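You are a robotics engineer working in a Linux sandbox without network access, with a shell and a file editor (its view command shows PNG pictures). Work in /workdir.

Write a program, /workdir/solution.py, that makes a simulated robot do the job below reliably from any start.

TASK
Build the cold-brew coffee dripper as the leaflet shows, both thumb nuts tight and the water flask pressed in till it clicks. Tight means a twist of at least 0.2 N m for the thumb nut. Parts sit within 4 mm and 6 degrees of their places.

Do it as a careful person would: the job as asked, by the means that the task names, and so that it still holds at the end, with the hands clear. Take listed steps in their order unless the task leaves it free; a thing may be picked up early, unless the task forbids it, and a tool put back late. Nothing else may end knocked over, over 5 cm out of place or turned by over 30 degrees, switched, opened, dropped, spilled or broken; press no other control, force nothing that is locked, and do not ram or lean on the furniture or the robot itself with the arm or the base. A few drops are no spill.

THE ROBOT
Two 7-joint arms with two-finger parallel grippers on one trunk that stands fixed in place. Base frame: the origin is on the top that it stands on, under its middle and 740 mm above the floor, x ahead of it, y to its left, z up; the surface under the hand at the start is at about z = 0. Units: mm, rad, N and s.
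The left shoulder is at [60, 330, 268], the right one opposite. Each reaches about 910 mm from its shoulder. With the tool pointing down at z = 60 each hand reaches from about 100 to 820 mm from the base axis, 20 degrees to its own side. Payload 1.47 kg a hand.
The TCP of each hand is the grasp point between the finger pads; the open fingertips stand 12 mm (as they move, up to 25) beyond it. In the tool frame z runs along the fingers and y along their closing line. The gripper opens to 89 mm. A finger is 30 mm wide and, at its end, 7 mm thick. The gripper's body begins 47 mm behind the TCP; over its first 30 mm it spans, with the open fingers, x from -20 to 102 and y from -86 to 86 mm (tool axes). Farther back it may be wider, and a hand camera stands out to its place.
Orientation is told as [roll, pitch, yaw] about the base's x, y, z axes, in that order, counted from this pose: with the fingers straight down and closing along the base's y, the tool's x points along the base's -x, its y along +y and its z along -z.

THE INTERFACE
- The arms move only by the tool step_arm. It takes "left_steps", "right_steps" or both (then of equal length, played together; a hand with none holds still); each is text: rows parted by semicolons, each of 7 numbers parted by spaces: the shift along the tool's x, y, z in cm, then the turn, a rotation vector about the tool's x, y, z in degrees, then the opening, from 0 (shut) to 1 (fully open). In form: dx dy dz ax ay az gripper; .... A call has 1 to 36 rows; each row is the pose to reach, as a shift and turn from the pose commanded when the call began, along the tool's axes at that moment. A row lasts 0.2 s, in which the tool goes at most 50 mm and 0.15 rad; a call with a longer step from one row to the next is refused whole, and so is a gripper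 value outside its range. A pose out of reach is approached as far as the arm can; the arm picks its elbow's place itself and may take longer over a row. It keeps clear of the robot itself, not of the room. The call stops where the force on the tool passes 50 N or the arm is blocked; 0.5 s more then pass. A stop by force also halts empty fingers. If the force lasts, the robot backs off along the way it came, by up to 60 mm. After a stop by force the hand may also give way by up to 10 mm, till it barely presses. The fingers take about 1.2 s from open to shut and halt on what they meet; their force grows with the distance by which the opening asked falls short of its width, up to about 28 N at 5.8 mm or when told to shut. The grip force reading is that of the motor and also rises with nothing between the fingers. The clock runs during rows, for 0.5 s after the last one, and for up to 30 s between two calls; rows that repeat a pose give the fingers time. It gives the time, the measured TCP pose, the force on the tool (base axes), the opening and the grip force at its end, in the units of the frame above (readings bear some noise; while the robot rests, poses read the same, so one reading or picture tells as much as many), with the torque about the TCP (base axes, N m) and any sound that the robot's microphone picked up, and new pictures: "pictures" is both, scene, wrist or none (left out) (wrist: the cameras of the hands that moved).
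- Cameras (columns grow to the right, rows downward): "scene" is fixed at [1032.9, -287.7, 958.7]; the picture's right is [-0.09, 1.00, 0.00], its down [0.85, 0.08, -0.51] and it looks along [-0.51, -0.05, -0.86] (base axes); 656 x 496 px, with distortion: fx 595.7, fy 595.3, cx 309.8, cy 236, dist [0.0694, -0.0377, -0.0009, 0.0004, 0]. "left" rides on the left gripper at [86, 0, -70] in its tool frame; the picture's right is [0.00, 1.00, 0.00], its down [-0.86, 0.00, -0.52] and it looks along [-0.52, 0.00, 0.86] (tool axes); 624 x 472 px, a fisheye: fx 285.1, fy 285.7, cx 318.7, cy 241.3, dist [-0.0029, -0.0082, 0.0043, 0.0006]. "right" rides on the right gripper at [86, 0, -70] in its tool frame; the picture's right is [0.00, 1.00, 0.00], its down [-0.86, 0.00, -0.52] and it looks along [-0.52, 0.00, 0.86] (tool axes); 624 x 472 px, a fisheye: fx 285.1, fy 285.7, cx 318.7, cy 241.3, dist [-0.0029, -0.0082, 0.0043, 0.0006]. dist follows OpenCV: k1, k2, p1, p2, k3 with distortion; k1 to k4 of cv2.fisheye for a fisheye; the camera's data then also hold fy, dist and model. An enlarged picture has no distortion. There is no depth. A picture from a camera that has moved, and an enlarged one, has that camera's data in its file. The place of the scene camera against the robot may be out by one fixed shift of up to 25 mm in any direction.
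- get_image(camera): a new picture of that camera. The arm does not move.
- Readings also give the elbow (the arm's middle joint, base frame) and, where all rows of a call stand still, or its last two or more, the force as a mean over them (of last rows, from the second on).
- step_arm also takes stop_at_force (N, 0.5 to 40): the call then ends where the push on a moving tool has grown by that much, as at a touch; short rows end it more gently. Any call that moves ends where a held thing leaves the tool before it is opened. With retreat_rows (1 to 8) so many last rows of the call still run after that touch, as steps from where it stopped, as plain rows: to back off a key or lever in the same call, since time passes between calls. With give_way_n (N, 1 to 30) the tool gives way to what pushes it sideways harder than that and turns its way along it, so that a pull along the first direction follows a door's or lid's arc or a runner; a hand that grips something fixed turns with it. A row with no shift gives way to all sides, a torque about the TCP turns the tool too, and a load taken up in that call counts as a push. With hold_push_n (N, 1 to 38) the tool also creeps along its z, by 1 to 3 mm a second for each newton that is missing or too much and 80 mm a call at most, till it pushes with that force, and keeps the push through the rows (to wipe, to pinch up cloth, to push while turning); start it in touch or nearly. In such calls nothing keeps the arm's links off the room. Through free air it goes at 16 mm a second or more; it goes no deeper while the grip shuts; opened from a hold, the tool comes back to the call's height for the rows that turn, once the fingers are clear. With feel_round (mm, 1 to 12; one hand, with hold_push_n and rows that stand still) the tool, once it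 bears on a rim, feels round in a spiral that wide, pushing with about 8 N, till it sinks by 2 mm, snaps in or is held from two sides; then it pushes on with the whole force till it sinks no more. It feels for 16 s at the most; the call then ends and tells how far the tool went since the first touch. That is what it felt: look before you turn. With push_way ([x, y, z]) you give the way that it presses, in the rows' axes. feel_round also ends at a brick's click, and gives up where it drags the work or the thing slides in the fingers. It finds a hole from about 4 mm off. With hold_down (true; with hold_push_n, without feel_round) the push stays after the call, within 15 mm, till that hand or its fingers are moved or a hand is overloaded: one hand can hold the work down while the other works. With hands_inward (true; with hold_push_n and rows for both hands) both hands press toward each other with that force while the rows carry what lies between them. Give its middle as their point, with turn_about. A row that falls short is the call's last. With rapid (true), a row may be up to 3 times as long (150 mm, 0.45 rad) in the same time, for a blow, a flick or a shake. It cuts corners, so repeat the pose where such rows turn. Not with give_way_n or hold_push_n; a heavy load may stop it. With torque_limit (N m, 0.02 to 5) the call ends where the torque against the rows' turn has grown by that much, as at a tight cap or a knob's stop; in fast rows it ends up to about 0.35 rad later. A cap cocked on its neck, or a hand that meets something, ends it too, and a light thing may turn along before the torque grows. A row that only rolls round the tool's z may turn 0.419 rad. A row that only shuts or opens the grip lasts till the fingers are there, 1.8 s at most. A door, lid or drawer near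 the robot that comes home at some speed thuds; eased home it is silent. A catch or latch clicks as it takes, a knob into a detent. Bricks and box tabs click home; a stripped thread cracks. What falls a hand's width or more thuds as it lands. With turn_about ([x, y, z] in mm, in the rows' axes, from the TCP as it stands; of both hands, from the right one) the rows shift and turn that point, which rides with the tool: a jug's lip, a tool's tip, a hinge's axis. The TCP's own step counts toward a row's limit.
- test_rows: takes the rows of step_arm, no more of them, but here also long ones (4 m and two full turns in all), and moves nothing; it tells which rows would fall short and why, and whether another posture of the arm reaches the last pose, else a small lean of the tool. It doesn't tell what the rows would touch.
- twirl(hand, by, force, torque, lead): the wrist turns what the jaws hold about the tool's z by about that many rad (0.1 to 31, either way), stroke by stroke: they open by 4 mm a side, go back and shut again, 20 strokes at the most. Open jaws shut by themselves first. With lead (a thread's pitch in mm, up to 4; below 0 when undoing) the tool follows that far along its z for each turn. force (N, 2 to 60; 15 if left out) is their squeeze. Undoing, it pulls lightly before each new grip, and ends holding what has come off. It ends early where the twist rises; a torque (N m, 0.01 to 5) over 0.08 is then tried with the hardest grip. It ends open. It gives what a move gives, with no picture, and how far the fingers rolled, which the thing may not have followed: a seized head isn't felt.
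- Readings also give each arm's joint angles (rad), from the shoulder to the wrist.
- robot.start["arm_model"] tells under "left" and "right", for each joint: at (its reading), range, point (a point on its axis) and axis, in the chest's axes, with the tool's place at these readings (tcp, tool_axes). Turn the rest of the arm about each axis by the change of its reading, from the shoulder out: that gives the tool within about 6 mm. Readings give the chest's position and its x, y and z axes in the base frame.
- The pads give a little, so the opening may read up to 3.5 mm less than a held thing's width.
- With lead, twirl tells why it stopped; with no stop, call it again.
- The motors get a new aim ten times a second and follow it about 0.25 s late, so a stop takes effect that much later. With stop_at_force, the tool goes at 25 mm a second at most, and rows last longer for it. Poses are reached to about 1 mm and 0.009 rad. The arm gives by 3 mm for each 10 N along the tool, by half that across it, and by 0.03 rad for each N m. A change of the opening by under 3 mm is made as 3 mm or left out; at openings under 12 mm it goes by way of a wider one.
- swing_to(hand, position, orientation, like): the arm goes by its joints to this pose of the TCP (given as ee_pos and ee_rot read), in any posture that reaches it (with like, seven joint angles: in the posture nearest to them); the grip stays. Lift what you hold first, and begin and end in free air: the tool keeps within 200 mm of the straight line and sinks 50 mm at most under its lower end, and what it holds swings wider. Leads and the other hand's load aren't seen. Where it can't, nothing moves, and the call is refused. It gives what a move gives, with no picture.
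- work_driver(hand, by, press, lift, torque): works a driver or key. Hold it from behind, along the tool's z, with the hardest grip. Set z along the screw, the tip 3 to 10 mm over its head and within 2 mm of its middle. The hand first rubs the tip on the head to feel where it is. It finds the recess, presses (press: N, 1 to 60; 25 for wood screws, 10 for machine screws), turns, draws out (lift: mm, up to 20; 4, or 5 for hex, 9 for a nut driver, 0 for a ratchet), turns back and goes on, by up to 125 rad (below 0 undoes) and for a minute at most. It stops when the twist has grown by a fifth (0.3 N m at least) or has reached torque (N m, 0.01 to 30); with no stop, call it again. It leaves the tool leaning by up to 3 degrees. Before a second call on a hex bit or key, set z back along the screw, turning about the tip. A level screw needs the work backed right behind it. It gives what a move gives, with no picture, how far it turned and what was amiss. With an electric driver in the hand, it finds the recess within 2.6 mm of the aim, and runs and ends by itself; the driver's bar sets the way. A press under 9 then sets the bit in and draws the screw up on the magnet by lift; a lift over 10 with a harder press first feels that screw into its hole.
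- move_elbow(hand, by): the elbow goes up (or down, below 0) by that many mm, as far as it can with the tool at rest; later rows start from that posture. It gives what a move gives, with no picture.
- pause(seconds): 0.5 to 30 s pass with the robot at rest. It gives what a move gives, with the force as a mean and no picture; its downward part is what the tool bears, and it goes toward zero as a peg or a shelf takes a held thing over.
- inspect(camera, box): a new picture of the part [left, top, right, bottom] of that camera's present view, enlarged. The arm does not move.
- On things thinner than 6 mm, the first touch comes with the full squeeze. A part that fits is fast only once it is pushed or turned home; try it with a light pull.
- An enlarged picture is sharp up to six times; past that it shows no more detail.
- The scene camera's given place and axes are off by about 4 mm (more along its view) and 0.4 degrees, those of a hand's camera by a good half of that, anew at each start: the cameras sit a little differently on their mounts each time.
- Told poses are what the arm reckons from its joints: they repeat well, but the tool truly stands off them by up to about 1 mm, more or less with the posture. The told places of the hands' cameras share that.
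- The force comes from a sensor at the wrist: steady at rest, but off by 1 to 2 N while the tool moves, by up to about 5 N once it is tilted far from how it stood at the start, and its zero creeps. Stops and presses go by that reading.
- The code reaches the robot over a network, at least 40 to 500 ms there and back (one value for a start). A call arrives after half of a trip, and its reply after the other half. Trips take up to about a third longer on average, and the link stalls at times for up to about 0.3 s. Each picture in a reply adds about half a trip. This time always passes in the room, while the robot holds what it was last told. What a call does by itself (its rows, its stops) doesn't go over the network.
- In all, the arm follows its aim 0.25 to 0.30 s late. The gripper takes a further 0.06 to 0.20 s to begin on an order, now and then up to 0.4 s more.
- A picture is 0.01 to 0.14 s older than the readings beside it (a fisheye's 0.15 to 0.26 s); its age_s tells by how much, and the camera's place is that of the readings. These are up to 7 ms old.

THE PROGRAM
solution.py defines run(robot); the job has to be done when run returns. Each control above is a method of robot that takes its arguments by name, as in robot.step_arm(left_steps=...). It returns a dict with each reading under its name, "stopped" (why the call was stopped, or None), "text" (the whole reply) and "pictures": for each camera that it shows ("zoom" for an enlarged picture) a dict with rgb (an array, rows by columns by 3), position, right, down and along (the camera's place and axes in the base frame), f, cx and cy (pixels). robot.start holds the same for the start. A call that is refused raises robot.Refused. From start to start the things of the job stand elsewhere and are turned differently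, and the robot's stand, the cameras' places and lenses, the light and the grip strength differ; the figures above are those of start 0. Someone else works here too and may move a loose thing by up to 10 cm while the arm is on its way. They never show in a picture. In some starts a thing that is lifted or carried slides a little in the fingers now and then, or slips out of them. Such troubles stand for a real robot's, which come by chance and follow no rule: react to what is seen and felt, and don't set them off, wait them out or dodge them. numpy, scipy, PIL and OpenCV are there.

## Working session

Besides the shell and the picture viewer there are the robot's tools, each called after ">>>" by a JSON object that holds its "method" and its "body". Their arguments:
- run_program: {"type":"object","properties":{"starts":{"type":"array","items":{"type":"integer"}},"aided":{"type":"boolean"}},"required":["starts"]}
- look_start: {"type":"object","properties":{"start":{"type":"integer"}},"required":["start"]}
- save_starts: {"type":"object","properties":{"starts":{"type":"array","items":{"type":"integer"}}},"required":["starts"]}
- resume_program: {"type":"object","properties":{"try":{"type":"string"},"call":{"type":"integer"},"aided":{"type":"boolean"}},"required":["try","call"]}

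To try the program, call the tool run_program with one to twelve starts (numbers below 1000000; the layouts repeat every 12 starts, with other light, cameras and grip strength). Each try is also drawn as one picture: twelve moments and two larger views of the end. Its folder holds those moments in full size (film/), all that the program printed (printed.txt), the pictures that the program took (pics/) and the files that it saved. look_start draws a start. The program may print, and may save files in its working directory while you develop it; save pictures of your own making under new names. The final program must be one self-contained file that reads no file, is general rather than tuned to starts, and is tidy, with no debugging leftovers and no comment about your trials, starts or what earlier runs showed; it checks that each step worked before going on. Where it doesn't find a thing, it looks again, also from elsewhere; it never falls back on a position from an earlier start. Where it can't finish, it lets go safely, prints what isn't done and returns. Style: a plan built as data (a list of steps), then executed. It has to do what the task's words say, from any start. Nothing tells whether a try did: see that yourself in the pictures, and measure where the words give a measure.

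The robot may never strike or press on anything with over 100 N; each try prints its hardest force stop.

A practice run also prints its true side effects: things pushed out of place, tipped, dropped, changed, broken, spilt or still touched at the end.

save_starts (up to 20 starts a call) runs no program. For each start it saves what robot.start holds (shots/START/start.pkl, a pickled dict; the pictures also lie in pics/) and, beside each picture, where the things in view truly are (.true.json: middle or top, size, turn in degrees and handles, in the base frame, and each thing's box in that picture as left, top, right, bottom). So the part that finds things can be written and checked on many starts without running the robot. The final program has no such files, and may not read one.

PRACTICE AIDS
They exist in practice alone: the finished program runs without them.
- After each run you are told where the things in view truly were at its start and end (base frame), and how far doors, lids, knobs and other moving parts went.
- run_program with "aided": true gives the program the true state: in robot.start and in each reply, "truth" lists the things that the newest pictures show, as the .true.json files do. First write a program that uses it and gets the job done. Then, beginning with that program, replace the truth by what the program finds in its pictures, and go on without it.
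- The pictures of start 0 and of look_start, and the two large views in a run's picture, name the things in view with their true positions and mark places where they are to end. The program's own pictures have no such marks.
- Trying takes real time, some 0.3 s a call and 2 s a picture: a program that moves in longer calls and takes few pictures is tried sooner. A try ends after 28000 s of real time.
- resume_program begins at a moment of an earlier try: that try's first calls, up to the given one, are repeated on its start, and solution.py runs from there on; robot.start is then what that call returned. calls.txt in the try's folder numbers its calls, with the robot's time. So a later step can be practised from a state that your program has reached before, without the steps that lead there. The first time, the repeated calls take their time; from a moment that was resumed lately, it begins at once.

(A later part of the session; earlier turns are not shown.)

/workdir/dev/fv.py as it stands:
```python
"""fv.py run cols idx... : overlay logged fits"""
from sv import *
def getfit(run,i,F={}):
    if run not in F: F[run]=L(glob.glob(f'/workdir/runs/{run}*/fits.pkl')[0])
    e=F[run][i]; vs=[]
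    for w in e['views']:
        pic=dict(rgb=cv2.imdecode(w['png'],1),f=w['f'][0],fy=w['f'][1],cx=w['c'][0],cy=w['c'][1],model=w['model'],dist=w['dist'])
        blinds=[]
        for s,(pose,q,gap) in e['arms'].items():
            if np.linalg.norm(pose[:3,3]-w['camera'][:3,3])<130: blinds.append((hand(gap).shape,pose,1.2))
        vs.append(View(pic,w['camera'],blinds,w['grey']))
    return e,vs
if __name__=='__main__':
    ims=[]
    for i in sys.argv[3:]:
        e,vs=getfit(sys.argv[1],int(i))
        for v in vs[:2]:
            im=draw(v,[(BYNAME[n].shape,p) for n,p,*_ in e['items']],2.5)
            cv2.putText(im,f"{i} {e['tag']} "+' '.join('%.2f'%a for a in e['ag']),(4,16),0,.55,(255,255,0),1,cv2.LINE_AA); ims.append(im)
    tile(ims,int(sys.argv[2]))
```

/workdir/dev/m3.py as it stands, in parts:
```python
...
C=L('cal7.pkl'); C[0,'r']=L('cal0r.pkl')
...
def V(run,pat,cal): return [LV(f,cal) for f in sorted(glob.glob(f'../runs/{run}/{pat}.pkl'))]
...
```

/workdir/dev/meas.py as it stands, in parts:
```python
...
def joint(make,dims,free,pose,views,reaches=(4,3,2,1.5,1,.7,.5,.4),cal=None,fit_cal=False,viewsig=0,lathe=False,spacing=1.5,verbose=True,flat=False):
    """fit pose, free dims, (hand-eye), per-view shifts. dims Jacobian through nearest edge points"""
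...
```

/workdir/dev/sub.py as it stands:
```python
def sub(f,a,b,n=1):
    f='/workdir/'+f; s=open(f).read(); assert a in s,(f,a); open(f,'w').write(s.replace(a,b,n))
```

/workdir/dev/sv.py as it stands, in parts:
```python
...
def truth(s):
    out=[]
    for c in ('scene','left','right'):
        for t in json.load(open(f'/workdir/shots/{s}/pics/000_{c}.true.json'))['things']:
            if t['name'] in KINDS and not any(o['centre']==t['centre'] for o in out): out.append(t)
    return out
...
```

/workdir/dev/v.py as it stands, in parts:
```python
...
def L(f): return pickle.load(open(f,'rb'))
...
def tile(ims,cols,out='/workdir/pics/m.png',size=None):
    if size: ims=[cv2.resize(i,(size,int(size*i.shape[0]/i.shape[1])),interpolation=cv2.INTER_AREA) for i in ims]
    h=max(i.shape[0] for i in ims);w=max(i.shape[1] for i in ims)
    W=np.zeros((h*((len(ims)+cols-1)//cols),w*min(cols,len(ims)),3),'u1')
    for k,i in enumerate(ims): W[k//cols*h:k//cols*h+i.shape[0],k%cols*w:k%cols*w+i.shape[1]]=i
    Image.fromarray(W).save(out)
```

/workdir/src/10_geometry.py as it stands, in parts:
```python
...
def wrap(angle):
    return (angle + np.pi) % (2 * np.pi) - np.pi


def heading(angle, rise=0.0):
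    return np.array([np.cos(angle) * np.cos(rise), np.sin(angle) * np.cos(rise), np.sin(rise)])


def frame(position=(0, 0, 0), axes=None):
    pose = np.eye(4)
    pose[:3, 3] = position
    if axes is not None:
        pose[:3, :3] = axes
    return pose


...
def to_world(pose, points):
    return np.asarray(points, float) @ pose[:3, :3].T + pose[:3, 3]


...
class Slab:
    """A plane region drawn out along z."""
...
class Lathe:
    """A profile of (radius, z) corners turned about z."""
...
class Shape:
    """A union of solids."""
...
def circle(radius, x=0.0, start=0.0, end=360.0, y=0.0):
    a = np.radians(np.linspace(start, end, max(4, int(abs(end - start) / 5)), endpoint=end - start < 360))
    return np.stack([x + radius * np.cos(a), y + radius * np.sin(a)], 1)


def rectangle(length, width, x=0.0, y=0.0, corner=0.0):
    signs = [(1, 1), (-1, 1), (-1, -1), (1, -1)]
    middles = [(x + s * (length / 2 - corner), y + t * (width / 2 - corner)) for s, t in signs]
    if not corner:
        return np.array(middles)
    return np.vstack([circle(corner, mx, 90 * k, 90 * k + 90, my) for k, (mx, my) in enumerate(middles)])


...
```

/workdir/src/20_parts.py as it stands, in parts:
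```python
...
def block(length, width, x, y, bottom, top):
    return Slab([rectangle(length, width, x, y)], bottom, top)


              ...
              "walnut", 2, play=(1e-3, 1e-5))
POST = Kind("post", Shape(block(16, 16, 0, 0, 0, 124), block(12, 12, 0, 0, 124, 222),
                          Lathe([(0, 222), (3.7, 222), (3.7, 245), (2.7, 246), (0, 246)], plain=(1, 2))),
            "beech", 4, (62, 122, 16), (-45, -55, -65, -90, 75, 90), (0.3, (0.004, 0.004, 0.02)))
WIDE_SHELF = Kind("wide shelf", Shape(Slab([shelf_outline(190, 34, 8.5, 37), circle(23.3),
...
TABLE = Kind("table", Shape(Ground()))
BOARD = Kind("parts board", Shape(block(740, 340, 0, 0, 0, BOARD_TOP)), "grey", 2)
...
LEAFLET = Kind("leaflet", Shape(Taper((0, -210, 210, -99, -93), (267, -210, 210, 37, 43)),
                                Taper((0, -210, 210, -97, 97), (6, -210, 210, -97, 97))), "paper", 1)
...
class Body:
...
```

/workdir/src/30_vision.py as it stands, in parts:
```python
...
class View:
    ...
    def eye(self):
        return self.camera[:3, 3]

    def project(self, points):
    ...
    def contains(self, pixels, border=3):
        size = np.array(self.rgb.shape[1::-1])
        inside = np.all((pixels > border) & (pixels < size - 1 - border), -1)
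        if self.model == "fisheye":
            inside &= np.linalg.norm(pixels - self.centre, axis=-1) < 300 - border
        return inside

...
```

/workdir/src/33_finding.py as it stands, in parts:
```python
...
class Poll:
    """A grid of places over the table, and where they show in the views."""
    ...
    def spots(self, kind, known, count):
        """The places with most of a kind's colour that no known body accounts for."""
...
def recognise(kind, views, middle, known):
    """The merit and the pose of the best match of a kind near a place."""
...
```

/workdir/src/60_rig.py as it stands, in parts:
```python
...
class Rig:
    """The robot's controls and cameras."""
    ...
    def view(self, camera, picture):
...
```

View /workdir/pics/m.png

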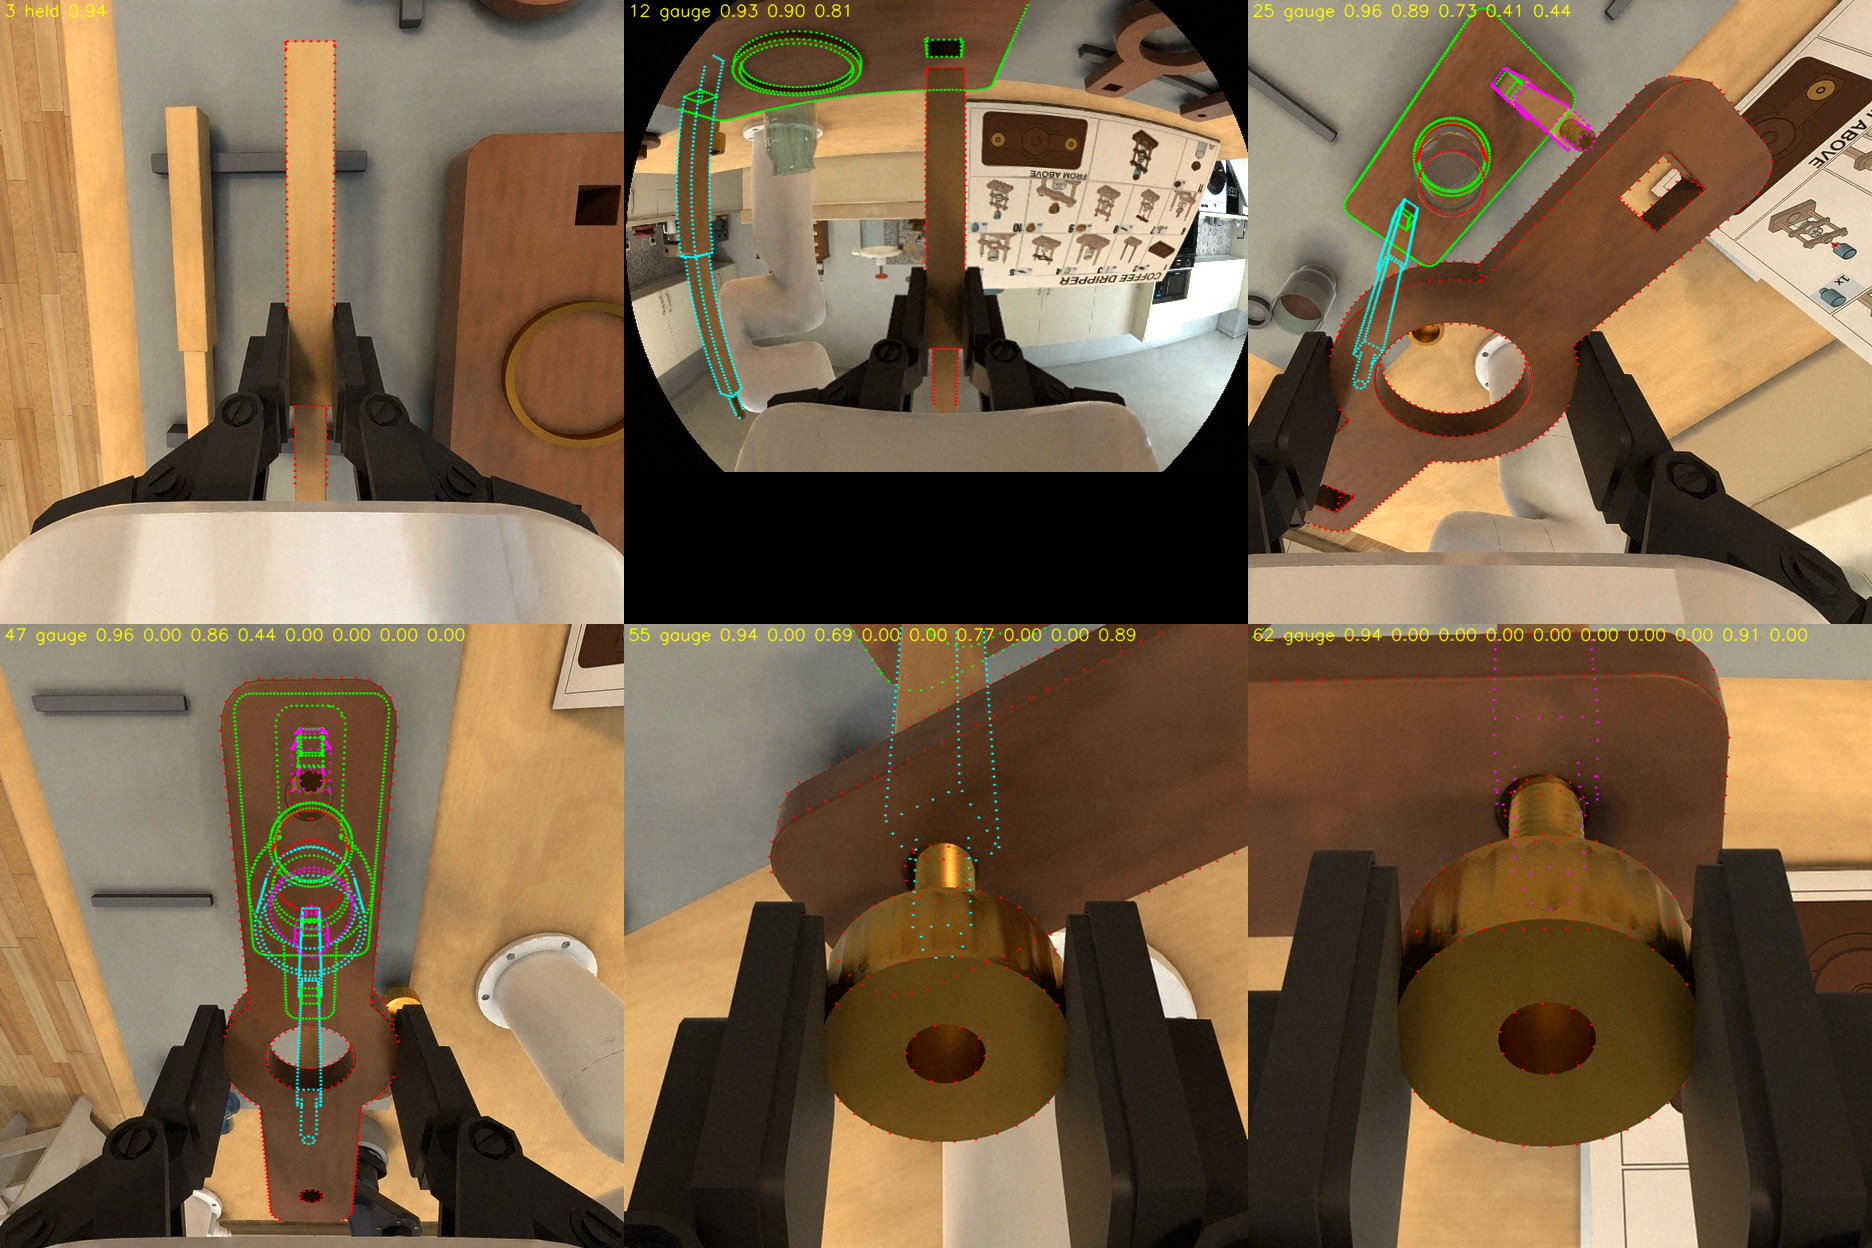

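```bash
cd /workdir/dev && python3 - <<'E'
from m3 import *
c=C[10,'r']
def post(z1,z2,r,H,b): return Shape(Slab([rectangle(16,16)],0,z1),Slab([rectangle(b,b)],z1,z2),Lathe([(0,z2),(r,z2),(r,H-1),(r-1,H),(0,H)],plain=(1,2)))
a=heading(np.radians(135)); R=np.stack([np.cross(Z,a),Z,a],1)
vs=V('007_start10','post?',c)+V('007_start10','stud?',c)+V('007_start10','foot?',c)
for z1 in (121,124):
    D=dict(z1=z1,z2=222,r=3.7,H=246,b=12)
    P,_,_=joint(post,D,[],frame(np.array([484,-138,27])-123*a,R),vs,cal=c,reaches=(4,3,2,2),verbose=False)
    P,D,_=joint(post,D,['z1','z2','r','b'],P,vs,cal=c,reaches=(1.5,1.5,1.5,1.5,1.5,1,1,.6,.5),viewsig=.3,spacing=1)
E
```

```text
pose [ 572.316 -225.021   27.441] [  89.95    -1.934 -135.048] inl 0.83 medres px 0.29
off [[-0.19, -0.09, 0.05], [0.02, -0.06, 0.19], [0.01, 0.26, -0.1], [0.1, 0.03, -0.09], [-0.03, -0.26, -0.04], [-0.14, 0.04, 0.15], [0.27, 0.07, -0.2], [-0.01, -0.1, 0.02], [-0.19, 0.04, 0.0], [0.16, -0.06, 0.13], [0.14, 0.22, -0.05], [-0.14, -0.08, -0.06]]
z1=121.15(0.18) z2=221.81(0.10) r=3.63(0.03) b=11.93(0.03)
pose [ 572.313 -225.023   27.419] [  89.949   -1.933 -135.048] inl 0.83 medres px 0.29
off [[-0.19, -0.1, 0.04], [0.01, -0.03, 0.19], [-0.0, 0.26, -0.07], [0.13, -0.0, -0.07], [-0.02, -0.26, -0.04], [-0.14, 0.04, 0.14], [0.27, 0.06, -0.21], [-0.03, -0.08, 0.01], [-0.2, 0.04, 0.0], [0.16, -0.06, 0.12], [0.14, 0.21, -0.05], [-0.14, -0.09, -0.06]]
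z1=123.96(0.18) z2=221.81(0.09) r=3.63(0.03) b=11.93(0.03)
```

```bash
cd /workdir/dev && python3 - <<'E'
from fv import *
ims=[]
for run,i in (('014',0),('014',1),('014',3),('014',7)):
    e,vs=getfit(run,i); v=vs[0]
    for n,p,*_ in [b for b in e['bodies'] if b[0]=='post']:
        c=v.project(to_world(p,[0,0,123])); 
        if not v.contains(c,30): continue
        im=v.rgb.copy(); s=5; x,y=c.astype(int)
        im=cv2.resize(im[y-30:y+30,x-30:x+30],None,fx=s,fy=s,interpolation=cv2.INTER_CUBIC)
        for z,col in ((120,(255,0,0)),(122,(0,255,0)),(124,(0,0,255))):
            for u in v.project(to_world(p,[(a,b,z) for a in (-8,8) for b in (-8,8)])):
                cv2.circle(im,tuple(((u-[x-30,y-30]+.5)*s).astype(int).tolist()),2,col,-1)
        ims.append(im)
tile(ims,4)
E
```

```text
(no output)
```

View /workdir/pics/m.png

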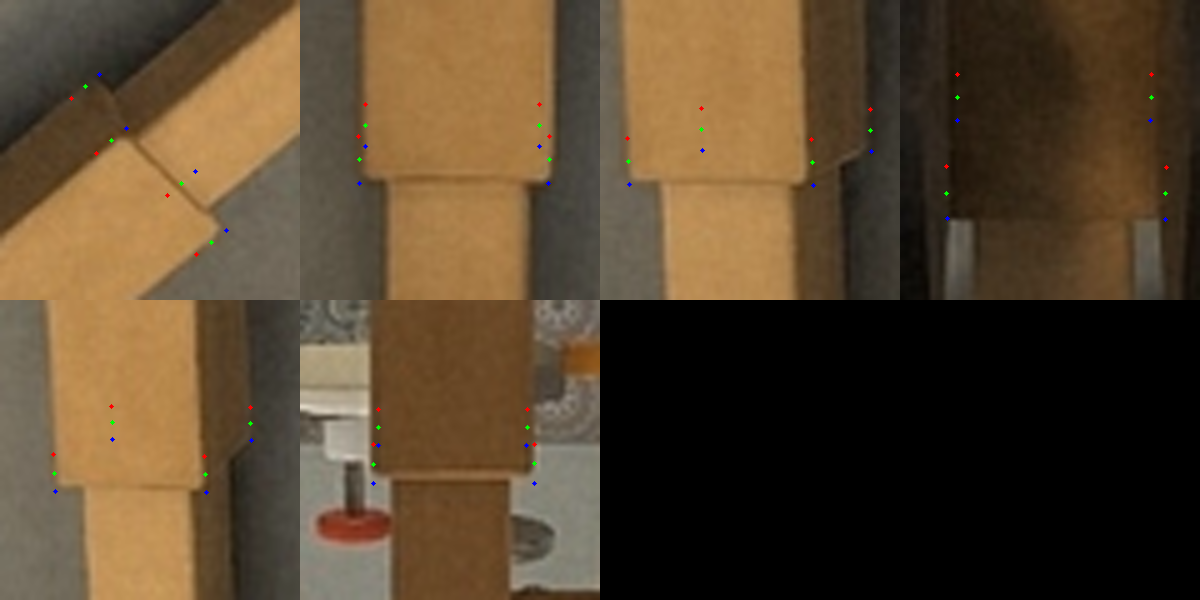

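```bash
cd /workdir/dev && python3 - <<'E'
from sub import sub
sub('src/20_parts.py','block(16, 16, 0, 0, 0, 124), block(12, 12, 0, 0, 124, 222)','block(16, 16, 0, 0, 0, 122), block(12, 12, 0, 0, 122, 222)')
sub('src/20_parts.py','(62, 122, 16)','(62, 121, 16)')
E
cat > t13.py <<'E'
from sv import *
class R0:
    def __init__(s,st): s.start=st
def one(s):
    st=L(f'../shots/{s}/start.pkl'); bodies=[Body(TABLE,np.eye(4))]; rig=Rig(R0(st),bodies)
    vs=[rig.view(c,p) for c,p in st['pictures'].items()]
    T={t['name']:t for t in truth(s)}; out=[]
    t=time.time(); poll=Poll(vs,frame((400,-100,0)),(520,850),[],20)
    known=list(bodies)
    for k,name in ((BOARD,'dripper parts board'),(LEAFLET,'dripper leaflet')):
        res=[]
        for sp in poll.spots(k,known,3):
            m,p,ma,ag=recognise(k,vs,sp,known)
            if p is None or name not in T: continue
            res.append((m,np.linalg.norm(sp[:2]-T[name]['centre'][:2]),np.linalg.norm(p[:2,3]-T[name]['centre'][:2]),np.degrees(wrap(np.arctan2(p[1,0],p[0,0])-np.radians(T[name]['yaw']))),ma,ag,p))
        out.append('%d %s '%(s,k.name)+' | '.join('%.2f spot%.0f d%.0f a%.0f (%.2f %.2f)'%r[:6] for r in res)+' %.1fs'%(time.time()-t))
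        if res: known.append(Body(k,max(res,key=lambda r:r[0])[-1]))
    return '\n'.join(out)
if __name__=='__main__':
    from multiprocessing import Pool
    for r in Pool(2).imap(one,[int(a) for a in sys.argv[1:]]): print(r)
E
python3 t13.py $(seq 0 23)
```

```text
0 parts board 0.77 spot178 d169 a0 (0.26 0.29) | 1.12 spot156 d5 a0 (0.34 0.48) | 1.15 spot1011 d1061 a-76 (0.10 0.79) 1.9s
0 leaflet 1.06 spot47 d7 a0 (0.27 0.55) | 0.79 spot655 d658 a-2 (0.22 0.37) | 0.70 spot445 d428 a-6 (0.23 0.31) 3.7s
1 parts board 0.96 spot179 d185 a0 (0.29 0.37) | 0.93 spot190 d60 a1 (0.33 0.29) | 1.07 spot993 d1052 a-81 (0.10 0.76) 1.6s
1 leaflet 1.08 spot56 d9 a2 (0.39 0.36) | 0.68 spot617 d543 a-179 (0.22 0.25) | 0.68 spot441 d439 a2 (0.19 0.26) 3.4s
2 parts board 0.62 spot206 d238 a1 (0.25 0.16) | 1.01 spot174 d52 a-0 (0.30 0.44) | 0.59 spot1016 d1053 a-79 (0.10 0.29) 1.3s
2 leaflet 0.88 spot642 d590 a178 (0.26 0.36) | 0.87 spot65 d11 a-0 (0.26 0.33) | 0.68 spot425 d411 a-1 (0.25 0.20) 2.7s
3 parts board 1.17 spot166 d2 a-0 (0.33 0.58) | 0.76 spot206 d168 a-0 (0.25 0.31) | 0.77 spot763 d776 a-93 (0.11 0.40) 1.7s
3 leaflet 1.01 spot37 d29 a2 (0.34 0.37) | 0.56 spot420 d379 a-1 (0.19 0.21) | 0.95 spot1127 d1144 a103 (0.15 0.41) 2.8s
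4 parts board 1.21 spot200 d84 a-0 (0.31 0.55) | 1.13 spot1006 d1000 a-78 (0.10 0.77) 0.9s
4 leaflet 0.88 spot710 d679 a12 (0.24 0.42) | 0.98 spot38 d19 a2 (0.31 0.35) | 0.64 spot456 d427 a102 (0.20 0.26) 2.1s
5 parts board 0.82 spot178 d204 a-0 (0.24 0.40) | 1.04 spot183 d178 a-0 (0.25 0.55) | 0.56 spot744 d829 a-75 (0.09 0.26) 1.3s
5 leaflet 0.96 spot33 d24 a1 (0.24 0.41) | 0.67 spot450 d426 a15 (0.19 0.27) | 0.80 spot670 d633 a14 (0.25 0.36) 2.3s
6 parts board 0.83 spot235 d201 a0 (0.25 0.33) | 1.12 spot990 d1100 a-80 (0.10 0.75) | 0.44 spot583 d555 a12 (0.09 0.27) 1.0s
6 leaflet 1.19 spot26 d10 a0 (0.39 0.47) | 0.66 spot703 d723 a23 (0.22 0.25) | 0.93 spot424 d412 a-2 (0.25 0.44) 2.7s
7 parts board 1.30 spot179 d45 a-0 (0.34 0.62) | 0.61 spot993 d1028 a-83 (0.09 0.27) 0.9s
7 leaflet 1.05 spot65 d25 a-1 (0.26 0.52) | 0.81 spot645 d653 a-2 (0.25 0.31) | 0.57 spot445 d430 a177 (0.18 0.23) 1.8s
8 parts board 1.13 spot156 d58 a-0 (0.32 0.51) | 1.00 spot194 d77 a-0 (0.30 0.44) | 0.74 spot794 d751 a-92 (0.09 0.50) 1.8s
8 leaflet 0.75 spot602 d550 a171 (0.24 0.29) | 0.62 spot420 d431 a-100 (0.18 0.29) | 0.90 spot97 d47 a165 (0.25 0.31) 3.6s
9 parts board 0.85 spot211 d156 a-0 (0.23 0.35) | 0.76 spot1006 d1031 a-78 (0.10 0.46) 0.7s
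9 leaflet  1.8s
10 parts board 0.60 spot178 d164 a-1 (0.25 0.13) | 0.94 spot156 d33 a-0 (0.26 0.44) | 0.70 spot1016 d1038 a-77 (0.09 0.35) 1.3s
10 leaflet 1.11 spot50 d9 a0 (0.28 0.55) | 0.56 spot474 d431 a-2 (0.18 0.24) | 0.64 spot592 d588 a-179 (0.21 0.27) 2.9s
11 parts board 1.02 spot178 d74 a-0 (0.29 0.47) | 1.22 spot959 d1058 a-76 (0.09 0.85) 1.0s
11 leaflet 1.02 spot34 d18 a1 (0.30 0.41) | 0.89 spot457 d446 a-12 (0.26 0.39) | 0.91 spot648 d626 a-12 (0.26 0.39) 2.3s
12 parts board 0.84 spot194 d195 a-0 (0.24 0.31) | 0.73 spot890 d976 a-79 (0.10 0.37) 0.8s
12 leaflet 0.71 spot638 d619 a178 (0.22 0.28) | 0.63 spot440 d431 a-1 (0.19 0.26) | 0.70 spot77 d93 a-81 (0.23 0.16) 2.8s
13 parts board 1.07 spot206 d7 a0 (0.33 0.48) | 0.90 spot1011 d1052 a-75 (0.09 0.76) 1.2s
13 leaflet 0.70 spot441 d447 a-8 (0.28 0.21) | 0.94 spot90 d58 a176 (0.25 0.36) | 0.76 spot609 d629 a-5 (0.22 0.35) 2.9s
14 parts board 0.84 spot194 d119 a0 (0.26 0.37) | 1.11 spot1011 d1002 a-75 (0.09 0.76) 1.1s
14 leaflet 0.73 spot640 d612 a178 (0.25 0.24) | 0.90 spot46 d44 a3 (0.27 0.34) | 0.67 spot436 d427 a-6 (0.26 0.19) 2.6s
15 parts board 1.26 spot166 d26 a0 (0.33 0.62) 0.8s
15 leaflet 0.92 spot38 d16 a-0 (0.31 0.31) | 0.84 spot424 d457 a-180 (0.21 0.41) | 0.77 spot592 d610 a-0 (0.23 0.35) 2.3s
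16 parts board 0.78 spot190 d219 a1 (0.28 0.25) | 0.88 spot174 d172 a0 (0.25 0.33) | 0.87 spot990 d1020 a-77 (0.11 0.52) 1.3s
16 leaflet 0.98 spot24 d6 a0 (0.29 0.37) | 0.62 spot687 d642 a-175 (0.24 0.24) | 0.71 spot466 d468 a12 (0.18 0.37) 2.7s
17 parts board 1.16 spot166 d33 a-0 (0.33 0.48) | 1.07 spot190 d87 a-0 (0.31 0.44) | 0.78 spot891 d941 a-77 (0.11 0.50) 1.6s
17 leaflet 0.91 spot48 d29 a3 (0.29 0.31) | 0.56 spot462 d516 a-70 (0.15 0.24) | 0.59 spot688 d647 a15 (0.19 0.29) 2.9s
18 parts board 1.23 spot166 d63 a0 (0.32 0.59) | 0.71 spot827 d798 a-94 (0.10 0.40) 1.0s
18 leaflet 1.03 spot21 d6 a-0 (0.33 0.36) | 0.71 spot673 d661 a-2 (0.22 0.27) | 0.79 spot433 d453 a178 (0.20 0.38) 2.3s
19 parts board 0.79 spot194 d188 a-0 (0.24 0.31) | 1.10 spot993 d1102 a-80 (0.10 0.73) 0.8s
19 leaflet 1.07 spot58 d8 a1 (0.36 0.42) | 0.66 spot622 d694 a-12 (0.22 0.24) | 0.83 spot394 d387 a-1 (0.25 0.39) 2.5s
20 parts board 1.22 spot179 d77 a-0 (0.29 0.61) | 1.10 spot990 d1097 a-80 (0.10 0.73) 1.0s
20 leaflet 1.04 spot51 d7 a-0 (0.29 0.44) | 0.73 spot587 d560 a172 (0.23 0.27) | 0.69 spot420 d347 a84 (0.23 0.25) 2.9s
21 parts board 0.81 spot194 d79 a-0 (0.22 0.42) | 0.96 spot774 d866 a-77 (0.11 0.68) 1.0s
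21 leaflet 0.88 spot95 d74 a0 (0.22 0.35) | 0.93 spot445 d428 a-5 (0.31 0.39) | 0.98 spot1178 d1201 a97 (0.15 0.43) 2.2s
22 parts board 0.78 spot194 d270 a-0 (0.27 0.31) | 0.89 spot796 d767 a-91 (0.10 0.56) 0.9s
22 leaflet 0.94 spot53 d26 a2 (0.31 0.34) | 0.80 spot462 d441 a-0 (0.25 0.32) | 0.98 spot1174 d1240 a106 (0.16 0.43) 2.2s
23 parts board 1.07 spot166 d37 a0 (0.31 0.48) 0.9s
23 leaflet 0.67 spot454 d438 a-15 (0.21 0.26) | 0.97 spot71 d13 a-3 (0.31 0.33) | 0.78 spot649 d656 a-12 (0.19 0.35) 2.4s
```

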